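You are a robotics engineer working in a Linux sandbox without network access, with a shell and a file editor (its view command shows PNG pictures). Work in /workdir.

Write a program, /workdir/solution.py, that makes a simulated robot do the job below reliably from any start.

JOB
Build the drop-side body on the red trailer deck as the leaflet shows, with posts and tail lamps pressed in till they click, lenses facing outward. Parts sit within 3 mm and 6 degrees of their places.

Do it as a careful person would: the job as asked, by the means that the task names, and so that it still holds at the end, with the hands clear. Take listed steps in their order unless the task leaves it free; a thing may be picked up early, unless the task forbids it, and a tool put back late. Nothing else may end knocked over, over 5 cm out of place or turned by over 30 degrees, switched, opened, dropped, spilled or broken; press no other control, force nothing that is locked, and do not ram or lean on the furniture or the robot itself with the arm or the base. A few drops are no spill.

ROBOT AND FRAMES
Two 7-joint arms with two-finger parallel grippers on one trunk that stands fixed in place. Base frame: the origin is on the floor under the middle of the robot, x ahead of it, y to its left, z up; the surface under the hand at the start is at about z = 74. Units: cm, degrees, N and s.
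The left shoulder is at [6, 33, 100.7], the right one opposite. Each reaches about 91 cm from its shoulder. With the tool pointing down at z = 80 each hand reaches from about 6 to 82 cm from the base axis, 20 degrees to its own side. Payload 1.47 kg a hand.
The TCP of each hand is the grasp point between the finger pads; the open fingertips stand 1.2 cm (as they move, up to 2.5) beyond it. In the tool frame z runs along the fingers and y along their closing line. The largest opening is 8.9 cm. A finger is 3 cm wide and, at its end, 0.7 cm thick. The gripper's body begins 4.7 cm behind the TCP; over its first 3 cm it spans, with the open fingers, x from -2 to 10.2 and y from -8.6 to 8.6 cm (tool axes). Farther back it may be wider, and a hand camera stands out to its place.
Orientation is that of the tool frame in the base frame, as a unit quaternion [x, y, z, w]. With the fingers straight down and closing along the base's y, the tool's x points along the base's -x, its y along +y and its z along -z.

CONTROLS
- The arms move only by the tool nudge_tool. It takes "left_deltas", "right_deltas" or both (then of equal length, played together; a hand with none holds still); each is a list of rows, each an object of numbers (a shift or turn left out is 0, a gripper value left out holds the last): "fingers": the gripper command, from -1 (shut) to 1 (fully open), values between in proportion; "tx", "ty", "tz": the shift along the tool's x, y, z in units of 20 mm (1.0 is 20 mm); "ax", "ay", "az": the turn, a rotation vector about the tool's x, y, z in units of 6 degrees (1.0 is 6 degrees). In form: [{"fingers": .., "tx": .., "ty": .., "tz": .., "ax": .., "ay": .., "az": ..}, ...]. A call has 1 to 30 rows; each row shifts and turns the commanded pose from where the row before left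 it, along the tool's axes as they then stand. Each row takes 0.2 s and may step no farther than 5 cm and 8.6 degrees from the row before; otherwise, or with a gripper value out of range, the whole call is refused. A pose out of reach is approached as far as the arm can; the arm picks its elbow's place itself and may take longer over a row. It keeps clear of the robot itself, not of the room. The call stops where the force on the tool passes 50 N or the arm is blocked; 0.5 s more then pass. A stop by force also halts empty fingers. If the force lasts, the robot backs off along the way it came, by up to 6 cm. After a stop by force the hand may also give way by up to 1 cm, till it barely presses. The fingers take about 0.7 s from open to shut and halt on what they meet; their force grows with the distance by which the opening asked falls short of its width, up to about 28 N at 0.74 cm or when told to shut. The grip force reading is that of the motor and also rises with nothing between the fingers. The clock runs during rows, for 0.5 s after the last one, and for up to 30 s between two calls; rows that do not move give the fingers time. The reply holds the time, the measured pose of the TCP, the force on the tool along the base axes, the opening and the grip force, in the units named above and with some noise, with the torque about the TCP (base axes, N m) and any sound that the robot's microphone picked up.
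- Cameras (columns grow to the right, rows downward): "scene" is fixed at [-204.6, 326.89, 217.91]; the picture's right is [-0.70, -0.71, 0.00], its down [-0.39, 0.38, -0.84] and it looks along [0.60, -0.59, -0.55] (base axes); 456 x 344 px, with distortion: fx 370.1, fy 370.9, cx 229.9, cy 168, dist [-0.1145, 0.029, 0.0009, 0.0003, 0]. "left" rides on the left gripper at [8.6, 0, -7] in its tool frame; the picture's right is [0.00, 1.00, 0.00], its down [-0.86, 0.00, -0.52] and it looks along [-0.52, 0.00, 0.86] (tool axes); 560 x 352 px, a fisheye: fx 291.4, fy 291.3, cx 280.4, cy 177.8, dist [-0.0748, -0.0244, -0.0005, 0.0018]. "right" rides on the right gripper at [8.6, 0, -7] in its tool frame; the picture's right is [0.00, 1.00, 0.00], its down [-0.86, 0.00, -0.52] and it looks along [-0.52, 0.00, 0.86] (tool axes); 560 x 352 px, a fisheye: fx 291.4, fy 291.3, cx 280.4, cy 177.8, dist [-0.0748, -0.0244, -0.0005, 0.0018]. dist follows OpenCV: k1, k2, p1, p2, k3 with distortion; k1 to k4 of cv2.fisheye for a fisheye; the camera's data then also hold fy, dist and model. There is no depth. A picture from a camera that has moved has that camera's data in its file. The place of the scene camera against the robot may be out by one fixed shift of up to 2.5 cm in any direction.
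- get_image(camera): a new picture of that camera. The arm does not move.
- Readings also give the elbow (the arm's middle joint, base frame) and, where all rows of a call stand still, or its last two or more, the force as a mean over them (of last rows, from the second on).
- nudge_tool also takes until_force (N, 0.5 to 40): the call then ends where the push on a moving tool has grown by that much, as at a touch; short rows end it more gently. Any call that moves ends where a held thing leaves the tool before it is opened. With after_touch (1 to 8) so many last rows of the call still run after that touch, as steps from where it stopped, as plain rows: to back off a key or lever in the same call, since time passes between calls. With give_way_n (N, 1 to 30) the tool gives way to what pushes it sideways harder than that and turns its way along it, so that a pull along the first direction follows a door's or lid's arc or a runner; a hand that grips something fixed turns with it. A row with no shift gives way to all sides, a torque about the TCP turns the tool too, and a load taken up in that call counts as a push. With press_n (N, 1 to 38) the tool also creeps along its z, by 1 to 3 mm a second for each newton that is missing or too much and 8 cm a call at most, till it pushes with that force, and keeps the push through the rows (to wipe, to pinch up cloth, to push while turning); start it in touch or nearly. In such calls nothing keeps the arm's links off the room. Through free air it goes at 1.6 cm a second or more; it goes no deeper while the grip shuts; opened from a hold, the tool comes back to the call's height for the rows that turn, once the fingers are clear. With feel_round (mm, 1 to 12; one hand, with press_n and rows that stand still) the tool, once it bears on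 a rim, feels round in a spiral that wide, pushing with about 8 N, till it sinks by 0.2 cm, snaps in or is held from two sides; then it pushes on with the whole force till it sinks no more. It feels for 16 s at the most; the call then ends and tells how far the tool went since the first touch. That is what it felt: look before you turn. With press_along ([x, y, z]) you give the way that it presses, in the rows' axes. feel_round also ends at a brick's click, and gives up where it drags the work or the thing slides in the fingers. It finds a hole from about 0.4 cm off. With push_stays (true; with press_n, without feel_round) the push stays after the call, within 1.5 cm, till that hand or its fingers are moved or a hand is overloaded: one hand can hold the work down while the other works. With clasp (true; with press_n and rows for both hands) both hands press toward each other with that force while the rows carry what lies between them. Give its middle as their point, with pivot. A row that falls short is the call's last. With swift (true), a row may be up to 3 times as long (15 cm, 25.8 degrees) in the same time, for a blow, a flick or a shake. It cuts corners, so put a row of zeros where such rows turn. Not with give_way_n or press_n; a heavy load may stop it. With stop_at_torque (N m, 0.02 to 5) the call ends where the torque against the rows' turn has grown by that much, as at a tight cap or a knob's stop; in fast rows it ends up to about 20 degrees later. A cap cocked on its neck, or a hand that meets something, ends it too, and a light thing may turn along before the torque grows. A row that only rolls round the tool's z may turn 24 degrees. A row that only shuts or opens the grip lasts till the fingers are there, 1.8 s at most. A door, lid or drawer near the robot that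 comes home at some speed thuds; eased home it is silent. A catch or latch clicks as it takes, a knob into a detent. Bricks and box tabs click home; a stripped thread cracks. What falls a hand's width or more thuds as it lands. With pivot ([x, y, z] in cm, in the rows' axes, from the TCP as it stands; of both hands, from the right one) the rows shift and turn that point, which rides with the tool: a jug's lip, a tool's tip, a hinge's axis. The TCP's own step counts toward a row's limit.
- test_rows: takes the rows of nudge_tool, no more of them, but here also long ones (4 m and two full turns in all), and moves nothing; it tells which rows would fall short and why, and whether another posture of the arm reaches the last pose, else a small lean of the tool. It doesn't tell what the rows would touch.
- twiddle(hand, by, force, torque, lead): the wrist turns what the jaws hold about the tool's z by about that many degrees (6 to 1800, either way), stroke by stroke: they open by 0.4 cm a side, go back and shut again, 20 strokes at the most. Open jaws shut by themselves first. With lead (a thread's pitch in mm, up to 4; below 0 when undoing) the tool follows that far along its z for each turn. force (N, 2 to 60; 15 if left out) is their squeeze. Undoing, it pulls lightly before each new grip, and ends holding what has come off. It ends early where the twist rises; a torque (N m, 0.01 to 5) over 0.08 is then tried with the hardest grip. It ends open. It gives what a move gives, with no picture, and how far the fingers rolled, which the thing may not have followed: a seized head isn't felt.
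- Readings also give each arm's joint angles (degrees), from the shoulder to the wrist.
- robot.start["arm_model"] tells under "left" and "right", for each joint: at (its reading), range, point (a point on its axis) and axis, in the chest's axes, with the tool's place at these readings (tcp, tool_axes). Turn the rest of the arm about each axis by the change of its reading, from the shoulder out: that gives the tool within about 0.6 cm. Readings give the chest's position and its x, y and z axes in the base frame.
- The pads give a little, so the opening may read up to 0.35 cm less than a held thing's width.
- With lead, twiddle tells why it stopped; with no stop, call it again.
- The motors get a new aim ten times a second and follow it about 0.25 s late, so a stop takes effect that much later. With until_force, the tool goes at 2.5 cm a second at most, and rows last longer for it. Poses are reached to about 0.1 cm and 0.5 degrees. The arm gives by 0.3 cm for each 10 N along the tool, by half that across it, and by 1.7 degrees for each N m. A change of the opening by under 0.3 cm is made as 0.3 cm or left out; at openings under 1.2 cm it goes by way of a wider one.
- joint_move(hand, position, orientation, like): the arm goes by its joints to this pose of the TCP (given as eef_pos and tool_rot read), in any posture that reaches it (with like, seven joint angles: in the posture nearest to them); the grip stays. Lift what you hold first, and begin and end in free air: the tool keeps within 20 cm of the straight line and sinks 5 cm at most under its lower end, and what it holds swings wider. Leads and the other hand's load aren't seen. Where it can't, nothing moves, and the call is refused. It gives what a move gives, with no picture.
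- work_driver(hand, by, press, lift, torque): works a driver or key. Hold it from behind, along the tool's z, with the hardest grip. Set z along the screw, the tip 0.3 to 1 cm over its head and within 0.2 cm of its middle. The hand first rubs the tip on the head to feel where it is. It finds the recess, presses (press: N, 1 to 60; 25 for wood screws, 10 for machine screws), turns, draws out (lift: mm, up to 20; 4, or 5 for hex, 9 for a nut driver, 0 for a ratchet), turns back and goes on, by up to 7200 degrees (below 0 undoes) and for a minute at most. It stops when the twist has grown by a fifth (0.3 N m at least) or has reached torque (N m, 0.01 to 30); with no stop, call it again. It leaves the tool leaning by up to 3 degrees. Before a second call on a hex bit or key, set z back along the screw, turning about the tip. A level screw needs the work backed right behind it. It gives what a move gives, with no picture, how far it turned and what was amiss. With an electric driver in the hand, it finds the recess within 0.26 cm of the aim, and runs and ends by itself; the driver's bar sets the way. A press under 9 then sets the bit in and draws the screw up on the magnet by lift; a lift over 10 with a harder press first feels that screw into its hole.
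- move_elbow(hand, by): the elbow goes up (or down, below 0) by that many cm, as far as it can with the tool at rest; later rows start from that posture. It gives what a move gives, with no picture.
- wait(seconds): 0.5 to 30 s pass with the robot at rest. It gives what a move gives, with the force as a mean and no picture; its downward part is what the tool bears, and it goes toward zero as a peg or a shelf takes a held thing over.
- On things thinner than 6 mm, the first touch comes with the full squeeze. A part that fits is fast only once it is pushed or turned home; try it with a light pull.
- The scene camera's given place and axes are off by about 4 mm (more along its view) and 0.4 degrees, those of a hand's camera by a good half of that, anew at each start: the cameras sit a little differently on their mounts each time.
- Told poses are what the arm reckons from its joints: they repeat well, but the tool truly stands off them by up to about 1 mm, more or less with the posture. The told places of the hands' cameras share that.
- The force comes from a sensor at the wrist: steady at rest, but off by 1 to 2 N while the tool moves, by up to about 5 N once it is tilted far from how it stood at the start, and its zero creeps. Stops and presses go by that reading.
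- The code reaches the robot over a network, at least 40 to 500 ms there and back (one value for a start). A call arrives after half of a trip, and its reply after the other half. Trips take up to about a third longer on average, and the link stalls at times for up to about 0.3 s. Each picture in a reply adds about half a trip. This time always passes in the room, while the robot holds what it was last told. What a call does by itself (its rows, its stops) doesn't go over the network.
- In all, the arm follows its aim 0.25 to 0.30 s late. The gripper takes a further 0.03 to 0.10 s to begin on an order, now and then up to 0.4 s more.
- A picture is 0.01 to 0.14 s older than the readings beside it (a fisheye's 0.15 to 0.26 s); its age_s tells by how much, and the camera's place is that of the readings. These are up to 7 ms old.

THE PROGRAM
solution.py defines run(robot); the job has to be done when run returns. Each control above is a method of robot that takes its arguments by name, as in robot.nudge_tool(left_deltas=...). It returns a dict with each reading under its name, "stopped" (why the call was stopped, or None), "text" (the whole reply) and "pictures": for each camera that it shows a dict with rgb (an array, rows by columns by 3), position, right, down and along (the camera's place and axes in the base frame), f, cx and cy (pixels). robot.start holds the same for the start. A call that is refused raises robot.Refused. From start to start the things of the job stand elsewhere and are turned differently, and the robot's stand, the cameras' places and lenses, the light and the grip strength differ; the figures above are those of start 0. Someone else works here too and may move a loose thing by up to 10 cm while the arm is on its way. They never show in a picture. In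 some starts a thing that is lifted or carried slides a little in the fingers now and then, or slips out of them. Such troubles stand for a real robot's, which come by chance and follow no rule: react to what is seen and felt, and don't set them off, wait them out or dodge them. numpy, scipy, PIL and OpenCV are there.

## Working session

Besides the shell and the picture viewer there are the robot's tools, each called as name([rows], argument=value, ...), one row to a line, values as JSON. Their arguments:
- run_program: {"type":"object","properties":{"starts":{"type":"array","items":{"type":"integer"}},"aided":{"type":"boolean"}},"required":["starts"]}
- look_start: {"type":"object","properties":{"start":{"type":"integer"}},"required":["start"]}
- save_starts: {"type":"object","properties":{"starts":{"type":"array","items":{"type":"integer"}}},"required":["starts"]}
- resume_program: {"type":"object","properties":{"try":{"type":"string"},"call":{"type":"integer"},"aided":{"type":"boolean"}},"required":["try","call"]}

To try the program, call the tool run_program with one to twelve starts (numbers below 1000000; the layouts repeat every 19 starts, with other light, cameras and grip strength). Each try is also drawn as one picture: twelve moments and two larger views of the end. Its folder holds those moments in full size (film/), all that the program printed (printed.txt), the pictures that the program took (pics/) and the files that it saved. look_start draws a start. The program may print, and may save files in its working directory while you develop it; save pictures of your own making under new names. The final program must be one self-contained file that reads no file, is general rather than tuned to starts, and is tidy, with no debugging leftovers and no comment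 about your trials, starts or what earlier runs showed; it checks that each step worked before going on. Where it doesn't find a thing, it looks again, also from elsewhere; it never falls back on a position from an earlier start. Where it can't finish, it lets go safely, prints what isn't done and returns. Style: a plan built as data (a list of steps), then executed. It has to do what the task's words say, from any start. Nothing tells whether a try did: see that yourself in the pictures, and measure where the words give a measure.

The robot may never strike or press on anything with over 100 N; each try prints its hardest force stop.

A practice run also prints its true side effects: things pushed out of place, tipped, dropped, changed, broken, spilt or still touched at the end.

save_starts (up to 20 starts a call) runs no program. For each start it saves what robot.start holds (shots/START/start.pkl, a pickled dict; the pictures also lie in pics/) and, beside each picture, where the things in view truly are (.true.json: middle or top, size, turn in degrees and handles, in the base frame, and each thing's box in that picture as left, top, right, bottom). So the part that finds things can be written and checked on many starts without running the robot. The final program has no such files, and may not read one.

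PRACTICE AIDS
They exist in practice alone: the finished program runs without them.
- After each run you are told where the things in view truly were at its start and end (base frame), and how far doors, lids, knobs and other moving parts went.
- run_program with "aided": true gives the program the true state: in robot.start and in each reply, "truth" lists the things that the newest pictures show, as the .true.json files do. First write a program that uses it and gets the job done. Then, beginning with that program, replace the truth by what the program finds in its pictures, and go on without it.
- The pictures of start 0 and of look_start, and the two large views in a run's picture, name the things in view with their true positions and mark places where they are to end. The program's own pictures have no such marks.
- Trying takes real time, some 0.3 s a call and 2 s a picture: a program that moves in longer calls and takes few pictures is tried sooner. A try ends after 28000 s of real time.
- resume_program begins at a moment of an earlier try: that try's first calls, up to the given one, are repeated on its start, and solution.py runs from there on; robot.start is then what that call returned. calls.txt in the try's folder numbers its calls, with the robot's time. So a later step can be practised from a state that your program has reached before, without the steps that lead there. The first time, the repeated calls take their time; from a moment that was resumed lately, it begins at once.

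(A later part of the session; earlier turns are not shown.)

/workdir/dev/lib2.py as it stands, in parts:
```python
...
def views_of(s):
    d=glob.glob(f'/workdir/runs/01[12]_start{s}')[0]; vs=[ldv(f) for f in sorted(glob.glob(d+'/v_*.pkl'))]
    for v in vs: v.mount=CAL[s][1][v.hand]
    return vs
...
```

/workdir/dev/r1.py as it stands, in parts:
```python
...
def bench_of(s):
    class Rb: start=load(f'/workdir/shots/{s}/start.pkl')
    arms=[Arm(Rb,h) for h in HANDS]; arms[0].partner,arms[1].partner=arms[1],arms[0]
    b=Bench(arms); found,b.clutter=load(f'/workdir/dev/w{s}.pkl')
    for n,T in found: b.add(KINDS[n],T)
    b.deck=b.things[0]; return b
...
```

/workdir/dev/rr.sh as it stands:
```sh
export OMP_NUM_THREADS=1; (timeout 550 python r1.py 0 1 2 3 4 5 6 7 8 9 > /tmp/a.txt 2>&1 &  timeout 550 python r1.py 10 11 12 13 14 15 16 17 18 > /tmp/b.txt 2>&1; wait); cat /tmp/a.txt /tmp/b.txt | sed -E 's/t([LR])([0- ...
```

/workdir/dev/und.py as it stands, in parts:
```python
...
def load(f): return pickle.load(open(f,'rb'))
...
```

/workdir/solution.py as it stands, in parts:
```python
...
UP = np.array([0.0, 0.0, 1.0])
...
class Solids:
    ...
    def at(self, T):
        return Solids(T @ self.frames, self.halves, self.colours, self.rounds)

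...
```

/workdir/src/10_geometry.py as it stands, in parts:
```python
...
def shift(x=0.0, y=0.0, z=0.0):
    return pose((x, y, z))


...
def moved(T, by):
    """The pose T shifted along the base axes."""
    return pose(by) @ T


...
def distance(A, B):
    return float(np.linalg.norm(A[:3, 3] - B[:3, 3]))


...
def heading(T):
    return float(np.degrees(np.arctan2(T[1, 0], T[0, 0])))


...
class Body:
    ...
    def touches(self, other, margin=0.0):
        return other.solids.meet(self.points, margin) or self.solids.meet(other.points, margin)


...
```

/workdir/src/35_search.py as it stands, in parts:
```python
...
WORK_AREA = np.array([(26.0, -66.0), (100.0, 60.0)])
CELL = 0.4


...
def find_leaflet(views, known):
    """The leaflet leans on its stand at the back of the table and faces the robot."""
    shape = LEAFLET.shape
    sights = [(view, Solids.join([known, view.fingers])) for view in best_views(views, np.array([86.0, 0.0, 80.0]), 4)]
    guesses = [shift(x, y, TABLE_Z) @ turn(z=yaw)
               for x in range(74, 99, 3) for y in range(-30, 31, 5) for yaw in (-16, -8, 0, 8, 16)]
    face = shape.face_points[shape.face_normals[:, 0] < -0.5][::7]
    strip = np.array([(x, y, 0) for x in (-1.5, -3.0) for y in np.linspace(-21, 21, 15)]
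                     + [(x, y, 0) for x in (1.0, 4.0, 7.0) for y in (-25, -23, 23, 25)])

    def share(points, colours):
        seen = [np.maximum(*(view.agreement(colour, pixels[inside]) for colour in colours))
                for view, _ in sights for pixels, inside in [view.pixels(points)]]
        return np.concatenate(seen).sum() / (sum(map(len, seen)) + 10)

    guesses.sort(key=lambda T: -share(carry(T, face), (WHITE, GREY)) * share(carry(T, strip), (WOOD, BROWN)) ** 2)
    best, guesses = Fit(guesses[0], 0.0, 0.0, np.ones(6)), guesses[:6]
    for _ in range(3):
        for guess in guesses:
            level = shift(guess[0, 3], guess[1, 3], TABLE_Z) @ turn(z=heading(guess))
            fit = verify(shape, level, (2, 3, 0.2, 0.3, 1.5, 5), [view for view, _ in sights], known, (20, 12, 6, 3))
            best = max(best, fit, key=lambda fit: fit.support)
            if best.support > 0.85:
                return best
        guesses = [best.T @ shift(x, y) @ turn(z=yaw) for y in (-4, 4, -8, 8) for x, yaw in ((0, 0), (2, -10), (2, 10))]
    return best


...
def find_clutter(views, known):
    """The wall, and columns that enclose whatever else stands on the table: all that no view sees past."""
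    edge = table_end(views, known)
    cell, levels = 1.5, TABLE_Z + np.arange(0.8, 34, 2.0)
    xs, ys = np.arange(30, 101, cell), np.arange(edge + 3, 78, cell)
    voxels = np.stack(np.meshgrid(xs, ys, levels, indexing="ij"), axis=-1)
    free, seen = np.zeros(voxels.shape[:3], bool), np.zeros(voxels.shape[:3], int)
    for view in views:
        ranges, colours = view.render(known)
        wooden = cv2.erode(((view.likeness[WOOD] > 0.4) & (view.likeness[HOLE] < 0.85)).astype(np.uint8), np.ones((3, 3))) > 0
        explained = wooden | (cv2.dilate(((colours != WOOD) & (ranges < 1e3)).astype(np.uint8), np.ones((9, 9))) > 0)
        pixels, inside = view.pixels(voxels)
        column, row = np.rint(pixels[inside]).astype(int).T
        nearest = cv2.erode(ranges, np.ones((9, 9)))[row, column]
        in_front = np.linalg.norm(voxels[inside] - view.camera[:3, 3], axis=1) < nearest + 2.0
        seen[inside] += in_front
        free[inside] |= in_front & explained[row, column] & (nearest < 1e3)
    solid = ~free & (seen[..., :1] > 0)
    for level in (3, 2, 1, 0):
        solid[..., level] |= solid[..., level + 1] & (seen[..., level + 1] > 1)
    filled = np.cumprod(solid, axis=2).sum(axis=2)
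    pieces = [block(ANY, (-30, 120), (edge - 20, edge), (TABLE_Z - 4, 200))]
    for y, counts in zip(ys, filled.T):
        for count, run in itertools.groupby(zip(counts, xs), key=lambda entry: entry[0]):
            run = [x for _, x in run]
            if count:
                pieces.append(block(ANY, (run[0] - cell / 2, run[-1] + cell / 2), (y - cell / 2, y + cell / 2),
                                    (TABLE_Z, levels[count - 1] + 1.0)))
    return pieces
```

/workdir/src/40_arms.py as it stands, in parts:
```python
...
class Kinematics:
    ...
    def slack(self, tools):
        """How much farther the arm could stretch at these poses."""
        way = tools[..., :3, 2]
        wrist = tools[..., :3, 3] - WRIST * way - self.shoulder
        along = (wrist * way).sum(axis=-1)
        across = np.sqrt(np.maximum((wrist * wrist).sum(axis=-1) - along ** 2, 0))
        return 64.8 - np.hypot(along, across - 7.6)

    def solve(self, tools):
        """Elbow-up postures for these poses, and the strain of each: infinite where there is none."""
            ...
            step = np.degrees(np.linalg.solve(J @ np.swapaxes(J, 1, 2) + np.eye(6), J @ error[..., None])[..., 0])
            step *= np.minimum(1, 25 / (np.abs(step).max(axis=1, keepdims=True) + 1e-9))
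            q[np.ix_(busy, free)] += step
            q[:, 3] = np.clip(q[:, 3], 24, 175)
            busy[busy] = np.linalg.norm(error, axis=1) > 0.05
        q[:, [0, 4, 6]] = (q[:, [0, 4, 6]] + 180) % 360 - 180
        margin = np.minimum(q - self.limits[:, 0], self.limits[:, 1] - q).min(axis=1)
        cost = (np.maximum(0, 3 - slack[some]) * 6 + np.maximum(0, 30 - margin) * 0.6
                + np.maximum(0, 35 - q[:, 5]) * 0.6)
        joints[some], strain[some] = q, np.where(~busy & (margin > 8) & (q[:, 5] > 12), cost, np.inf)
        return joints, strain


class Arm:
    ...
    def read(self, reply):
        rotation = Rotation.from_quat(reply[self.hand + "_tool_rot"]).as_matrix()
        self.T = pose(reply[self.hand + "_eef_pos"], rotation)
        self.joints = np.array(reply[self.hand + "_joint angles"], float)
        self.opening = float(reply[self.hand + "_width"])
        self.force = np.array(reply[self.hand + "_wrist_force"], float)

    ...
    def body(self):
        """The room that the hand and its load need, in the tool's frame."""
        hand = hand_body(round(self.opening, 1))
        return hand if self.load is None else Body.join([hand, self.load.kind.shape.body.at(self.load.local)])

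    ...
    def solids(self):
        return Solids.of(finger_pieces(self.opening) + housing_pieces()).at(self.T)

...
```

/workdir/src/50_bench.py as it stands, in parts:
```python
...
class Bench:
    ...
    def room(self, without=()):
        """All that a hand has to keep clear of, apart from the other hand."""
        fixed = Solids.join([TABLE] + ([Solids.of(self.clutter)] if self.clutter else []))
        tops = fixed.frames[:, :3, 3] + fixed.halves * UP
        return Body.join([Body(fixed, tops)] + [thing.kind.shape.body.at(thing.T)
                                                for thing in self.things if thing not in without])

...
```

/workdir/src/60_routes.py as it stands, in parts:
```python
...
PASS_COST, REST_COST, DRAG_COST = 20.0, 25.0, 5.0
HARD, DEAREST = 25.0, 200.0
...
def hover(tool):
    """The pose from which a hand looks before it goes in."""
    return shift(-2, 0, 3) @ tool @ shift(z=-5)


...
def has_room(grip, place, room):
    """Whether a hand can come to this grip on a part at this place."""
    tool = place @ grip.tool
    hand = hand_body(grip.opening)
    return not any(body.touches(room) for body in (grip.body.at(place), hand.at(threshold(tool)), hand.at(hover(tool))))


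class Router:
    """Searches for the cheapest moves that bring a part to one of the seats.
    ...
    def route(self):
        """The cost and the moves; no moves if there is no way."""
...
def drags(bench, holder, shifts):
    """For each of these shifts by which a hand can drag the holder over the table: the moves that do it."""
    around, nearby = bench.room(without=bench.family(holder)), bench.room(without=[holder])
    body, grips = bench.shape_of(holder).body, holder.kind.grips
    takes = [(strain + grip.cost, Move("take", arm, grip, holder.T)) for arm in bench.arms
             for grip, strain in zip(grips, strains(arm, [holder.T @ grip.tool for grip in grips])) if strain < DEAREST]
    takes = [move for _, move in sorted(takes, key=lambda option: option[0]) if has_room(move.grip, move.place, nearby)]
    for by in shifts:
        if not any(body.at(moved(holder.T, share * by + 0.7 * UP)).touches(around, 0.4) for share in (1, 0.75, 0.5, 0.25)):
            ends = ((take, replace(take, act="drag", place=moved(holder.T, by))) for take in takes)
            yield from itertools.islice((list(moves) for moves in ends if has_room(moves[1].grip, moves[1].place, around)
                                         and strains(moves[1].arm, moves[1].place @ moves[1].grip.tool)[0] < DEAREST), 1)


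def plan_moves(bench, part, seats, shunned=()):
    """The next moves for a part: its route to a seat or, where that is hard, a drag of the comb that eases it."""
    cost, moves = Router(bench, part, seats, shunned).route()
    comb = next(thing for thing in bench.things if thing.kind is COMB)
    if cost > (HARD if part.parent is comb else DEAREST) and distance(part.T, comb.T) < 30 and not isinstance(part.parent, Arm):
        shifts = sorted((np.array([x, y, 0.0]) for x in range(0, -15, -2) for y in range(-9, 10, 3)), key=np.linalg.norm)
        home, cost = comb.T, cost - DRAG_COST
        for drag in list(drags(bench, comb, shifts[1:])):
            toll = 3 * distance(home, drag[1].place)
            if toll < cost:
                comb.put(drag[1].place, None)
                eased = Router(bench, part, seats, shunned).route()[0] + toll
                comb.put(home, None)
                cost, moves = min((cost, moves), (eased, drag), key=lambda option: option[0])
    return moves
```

View /workdir/v/a.png

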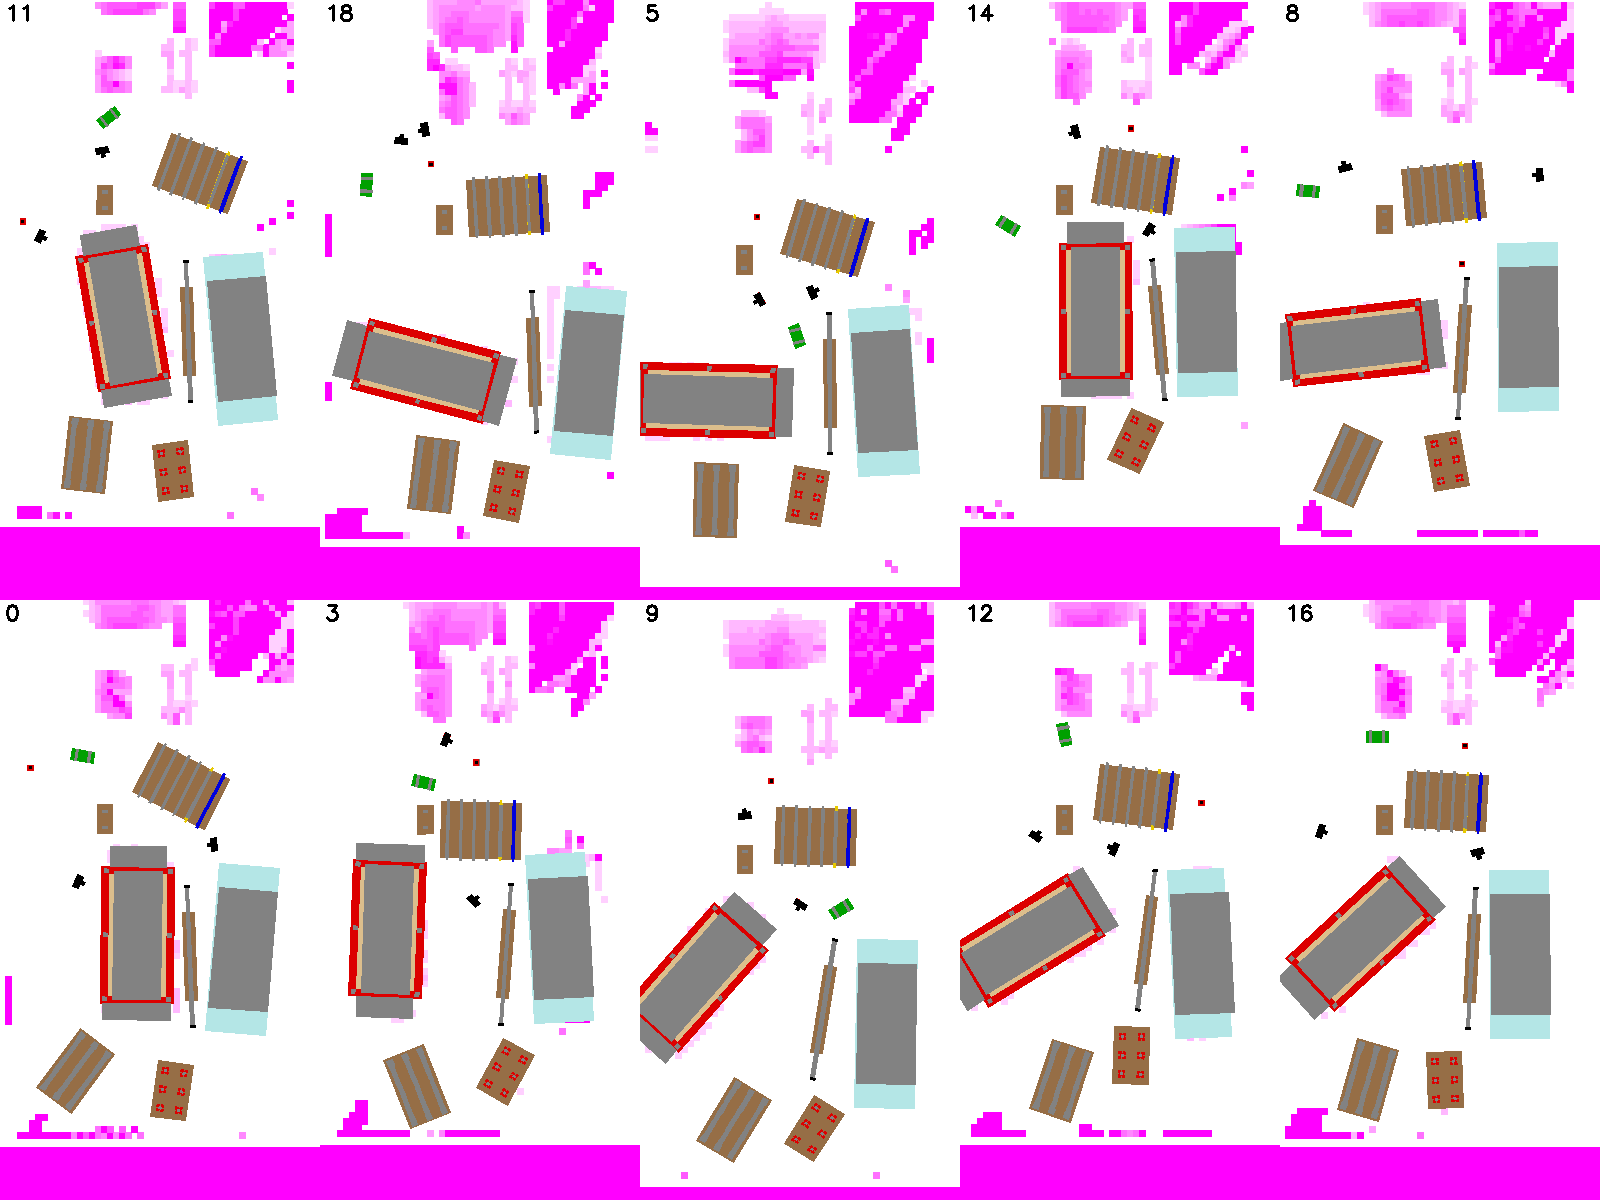

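```bash
cd /workdir && python - <<'E'
p='src/35_search.py'; s=open(p).read()
s=s.replace("np.arange(edge + 3, 78, cell)","np.arange(edge + KIT_WIDTH, 78, cell)").replace("np.arange(30, 101, cell)","np.arange(36, 101, cell)")
s=s.replace('''CELL = 0.4
''','''KIT_WIDTH = 98.0  # the stretch of the table, from its right end on, that holds only this kit
CELL = 0.4
''')
s=s.replace("solid = ~free & (seen[..., :1] > 0)","solid = ~free & (seen[..., :1] > 0)")
s=s.replace("for y in (-4, 4, -8, 8) for x, yaw in ((0, 0), (2, -10), (2, 10))]","for y in (-4, 4, 0, -8, 8) for x, yaw in ((0, 0), (-3, 0), (2, -10), (2, 10))]")
open(p,'w').write(s)
E
cd dev; cat > u4.py <<'E'
from r1 import *
for s in map(int,sys.argv[1:]):
    vs=views_of(s); found,_=load(f'/workdir/dev/w{s}.pkl'); b=bench_of(s); t=time.time()
    lf=[x for x in b.things if x.kind is LEAFLET][0]; f=find_leaflet(vs,b.solids([lf])); lf.put(f.T,None)
    if f.support<.9: print(s,f.support,f.T[:3,3],heading(f.T))
    cl=find_clutter(vs,b.solids())
    pickle.dump(([(n,f.T if n=='leaflet' else T) for n,T in found],cl),open(f'/workdir/dev/w{s}.pkl','wb'))
E
export OMP_NUM_THREADS=1; (python u4.py 0 1 2 3 4 5 6 7 8 9 &  python u4.py 10 11 12 13 14 15 16 17 18; wait); bash rr.sh; cat > r4.py <<'E'
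from r2 import *
b=bench_of(8); p=min([t for t in b.things if t.kind is LAMP],key=lambda t:-t.T[0,3]); L=b.arms[0]; K=L.kinematics
for g in LAMP.grips:
    t=p.T@g.tool; sl=K.slack(np.array([t,hover(t),shift(z=3)@t]))
    if sl[0]>0.5 and t[2,2]<-.55: q,st=K.solve(np.array([t,hover(t),shift(z=3)@t])); print(g.width,t[:3,2],t[:3,0],sl,st,q[0],q[1],has_room(g,p.T,b.room([p])))
E
python r4.py
```

```text
8 0.8327330350858253 [82.48 -3.78 74.09] 0.37924957589366276
 0 | tail tL~sR D0,3 tL30-rL30-tL~sR | tail L30 | head tL15(10)-sL15 | ridg tR40(10)-sR40 32s
 1 | tail tL~sR tL~sR | tail L45 | head D-2,0 L15 | ridg R20 5s
 2 | tail tL~sR tL~sR | tail tL15(10)-sL15 | head D-4,0 L15 | ridg tL20-sL 11s
 3 | tail tL15-rL15-tL~sR tL~sR | tail L15 | head tL15(12)-sL15 | ridg tR20-sR 6s
 4 | tail tL~sR tL~sR | tail L30 | head D-6,0 L15 | ridg tR20-oR90-tL90-sL 12s
 5 | tail tL~sR tL15-rL15-tL~sR | side L L L15 D-2,3 L30 | tail D-4,0 L30 | head D-2,0 L | ridg tR20-sR 30s
 6 | tail tL~sR tR52-sR38 | side L L L30 tL15-oL20-tR25-sR30 | tail D-2,0 tL15(12)-sL15 | head NONE@81,32 | ridg tL62-oL41-tR21-sR 22s
 7 | tail tL~sR tL15-rL15-tR~sL | tail L15 | head tL(14)-sL | ridg R 5s
 8 | tail tL~sR NONE@92,34 | tail L15 | head tL(13)-sL | ridg R 4s
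 9 | tail tL-oL49-tR56-sR15 tR~sL | post R R R15 R R15 R15(11) | tail tL15(13)-sL15 | head D-6,6 L | ridg R 7s
10 | tail tL~sR tL45(10)-oL55-tR50-sR30 | tail tL45-oL34-tR26-sR15 | head L15 | ridg R 18s
11 | tail tR-oR49-tL56-sL15 tL~sR | tail D-4,0 L30 | head D-4,0 L15 | ridg tL20-sL 13s
12 | tail tR~sL tL-rL-tL~sR | fire tL30(13)-sL30 | tail tL(12)-sL | head D-4,0 tL(10)-sL | ridg tR20-sR 6s
13 | tail tL~sR tL15-rL15-tL~sR | tail L15 | head D-2,0 L | ridg tL20-sL 5s
14 | tail tL-rL-tL~sR tL15-rL15-tL~sR | post R R R R R15 tR45(9)-sR45 | tail L15 | head D-4,0 L | ridg tR44-sR40 10s
15 | tail tL-oL49-tR56-sR15 tL-oL49-tR56-sR15 | tail L15 | head D-2,0 L | roof R R R15(9) | ridg tR20-sR 7s
16 | tail tR~sL tL15-rL15-tR~sL | tail L15 | head D-2,0 L | ridg tR20-sR 6s
17 | tail tL52-sL38 tL-oL65-tR69-sR15(13) | tail L15 | head D-2,0 L45 | ridg R 16s
18 | tail tL~sR tL30-rL30-tL-oL49-tR56-sR15 | side tL1-sL tL1-sL L15 L30 | tail D-2,0 tL30(17)-oL25-tR20-sR15 | head NONE@81,27 | ridg tR44-sR20 10s
3.2 [ 0.71  0.04 -0.71] [0.71 0.04 0.71] [0.91 7.28 1.38] [25.87   inf 22.63] [-0.97 79.54  0.   42.77 -7.4  12.82  8.86] [ -2.12  54.92   0.    77.51 -17.8    2.71  18.61] True
3.2 [ 0.71  0.04 -0.71] [-0.71 -0.04 -0.71] [0.91 7.28 1.38] [inf inf inf] [  -0.97   79.54    0.     42.76   -7.41   12.83 -171.13] [  -2.12   54.92    0.     77.5   -17.82    2.72 -161.37] False
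3.2 [ 0.79  0.05 -0.62] [0.61 0.04 0.79] [1.9  8.89 2.52] [inf inf inf] [ -3.03  78.33   0.    49.29 -26.64   0.43  26.8 ] [  3.81  55.94   0.    81.55  31.07 -10.82 -26.23] False
3.2 [ 0.79  0.05 -0.62] [-0.61 -0.04 -0.79] [1.9  8.89 2.52] [inf inf inf] [  -3.03   78.34    0.     49.28  -26.66    0.44 -153.17] [  3.83  55.95   0.    81.53  31.16 -10.81 153.69] False
```

```bash
cd /workdir && python - <<'E'
p='src/60_routes.py'; s=open(p).read()
s=s.replace('''    """For each of these shifts by which a hand can drag the holder over the table: the moves that do it."""''','''    """For each of these shifts by which a hand can drag the holder, first along y and then along x: the moves."""''')
s=s.replace('''        if not any(body.at(moved(holder.T, share * by + 0.7 * UP)).touches(around, 0.4) for share in (1, 0.75, 0.5, 0.25)):''','''        way = [by * (x, y, 0) + 0.7 * UP for x, y in ((1, 1), (0.5, 1), (0, 1), (0, 0.5))]
        if not any(body.at(moved(holder.T, stage)).touches(around, 0.4) for stage in way):''')
s=s.replace("for y in range(-9, 10, 3))","for y in range(-12, 13, 2))").replace("range(0, -15, -2)","range(0, -13, -2)")
s=s.replace('''        home, cost = comb.T, cost - DRAG_COST
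        for drag in list(drags(bench, comb, shifts[1:])):
            toll = 3 * distance(home, drag[1].place)
            if toll < cost:
                comb.put(drag[1].place, None)
                eased = Router(bench, part, seats, shunned).route()[0] + toll
                comb.put(home, None)
                cost, moves = min((cost, moves), (eased, drag), key=lambda option: option[0])
''','''        for take, drag in drags(bench, comb, shifts[1:]):
            toll = DRAG_COST + 4 * distance(take.place, drag.place)
            if cost - toll < HARD / 3:
                break
            comb.put(drag.place, None)
            eased = Router(bench, part, seats, shunned).route()[0] + toll
            comb.put(take.place, None)
            cost, moves = min((cost, moves), (eased, [take, drag]), key=lambda option: option[0])
''')
s=s.replace("if cost > (HARD if part.parent is comb else DEAREST) and distance(part.T, comb.T) < 30 and not isinstance(part.parent, Arm):","if cost > HARD if part.parent is comb else not moves and not isinstance(part.parent, Arm):")
s=s.replace('''            if cost - toll < HARD / 3:''','''            if cost - toll < (HARD / 3 if part.parent is comb else DEAREST):''')
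open(p,'w').write(s)
p='src/40_arms.py'; s=open(p).read()
s=s.replace("(q[:, 5] > 12)","(q[:, 5] > 1)").replace("+ np.maximum(0, 35 - q[:, 5]) * 0.6)","+ np.maximum(0, 35 - q[:, 5]) * 0.6 + np.maximum(0, 12 - q[:, 5]) * 3)")
open(p,'w').write(s)
E
cd dev; bash rr.sh
```

```text
 0 | tail tL~sR D0,2 tL15(13)-rL15-tL~sR | tail L30 | head tL15(11)-sL15 | ridg tR40(10)-sR40 8s
 1 | tail tL~sR tL~sR | tail L45 | head D-2,0 L15 | ridg R20 4s
 2 | tail tL~sR tL~sR | tail tL15(10)-sL15 | head D-4,0 L15 | ridg tL20-sL 10s
 3 | tail tL15-rL15-tL~sR tL~sR | tail L15 | head tL15(12)-sL15 | ridg tR20-sR 5s
 4 | tail tL~sR tL~sR | tail L30 | head D-4,0 L15 | ridg tR20-oR90-tL90-sL 10s
 5 | tail tL~sR tL15-rL15-tL~sR | side L L L15 D-2,2 L30 | tail D-4,0 L30 | head D-2,2 L | ridg tR20-sR 19s
 6 | tail tL~sR tR52-sR38 | side L L L30 tL15-oL20-tR25-sR30 | tail D-2,0 tL15(12)-sL15 | head D-4,6 L15 | ridg tL62-oL41-tR21-sR 20s
 7 | tail tL~sR tL15-rL15-tR~sL | tail L15 | head tL(14)-sL | ridg R 5s
 8 | tail tL~sR tL45(47)-rL45-tL-oL49-tR56-sR15 | tail L15 | head tL(13)-sL | ridg R 5s
 9 | tail tL-oL49-tR56-sR15 tR~sL | post R R R15 R R15 R15(11) | tail tL15(13)-sL15 | head D-4,0 tL15(11)-sL15 | ridg R 8s
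10 | tail tL~sR tL45(10)-oL55-tR50-sR30 | tail tL45-oL34-tR26-sR15 | head L15 | ridg R 17s
11 | tail tR-oR49-tL56-sL15 tL~sR | tail D-2,0 L30 | head D-6,0 L15 | ridg tL20-sL 10s
12 | tail tR~sL tL-rL-tL~sR | fire tL30(13)-sL30 | tail tL(12)-sL | head D-4,0 tL(10)-sL | ridg tR20-sR 5s
13 | tail tL~sR tL15-rL15-tL~sR | tail L15 | head D-2,0 L | ridg tL20-sL 4s
14 | tail tL-rL-tL~sR tL15-rL15-tL~sR | post R R R R R15 tR45(9)-sR45 | tail L15 | head D-4,0 L | ridg tR44-sR40 7s
15 | tail tL-oL49-tR56-sR15 tL-oL49-tR56-sR15 | tail L15 | head D-2,0 L | roof R R R15(9) | ridg tR20-sR 6s
16 | tail tR~sL tL15-rL15-tR~sL | tail L15 | head D-2,0 L | ridg tR20-sR 5s
17 | tail tL52-sL38 tL-oL65-tR69-sR15(13) | tail L15 | head tL45(14)-sL45 | ridg R 13s
18 | tail tL~sR tL30-rL30-tL-oL49-tR56-sR15 | side tL1-sL tL1-sL L15 L30 | tail D-2,0 tL30(17)-oL25-tR20-sR15 | head D-6,10 tL1-sL | ridg tR44-sR20 12s
```

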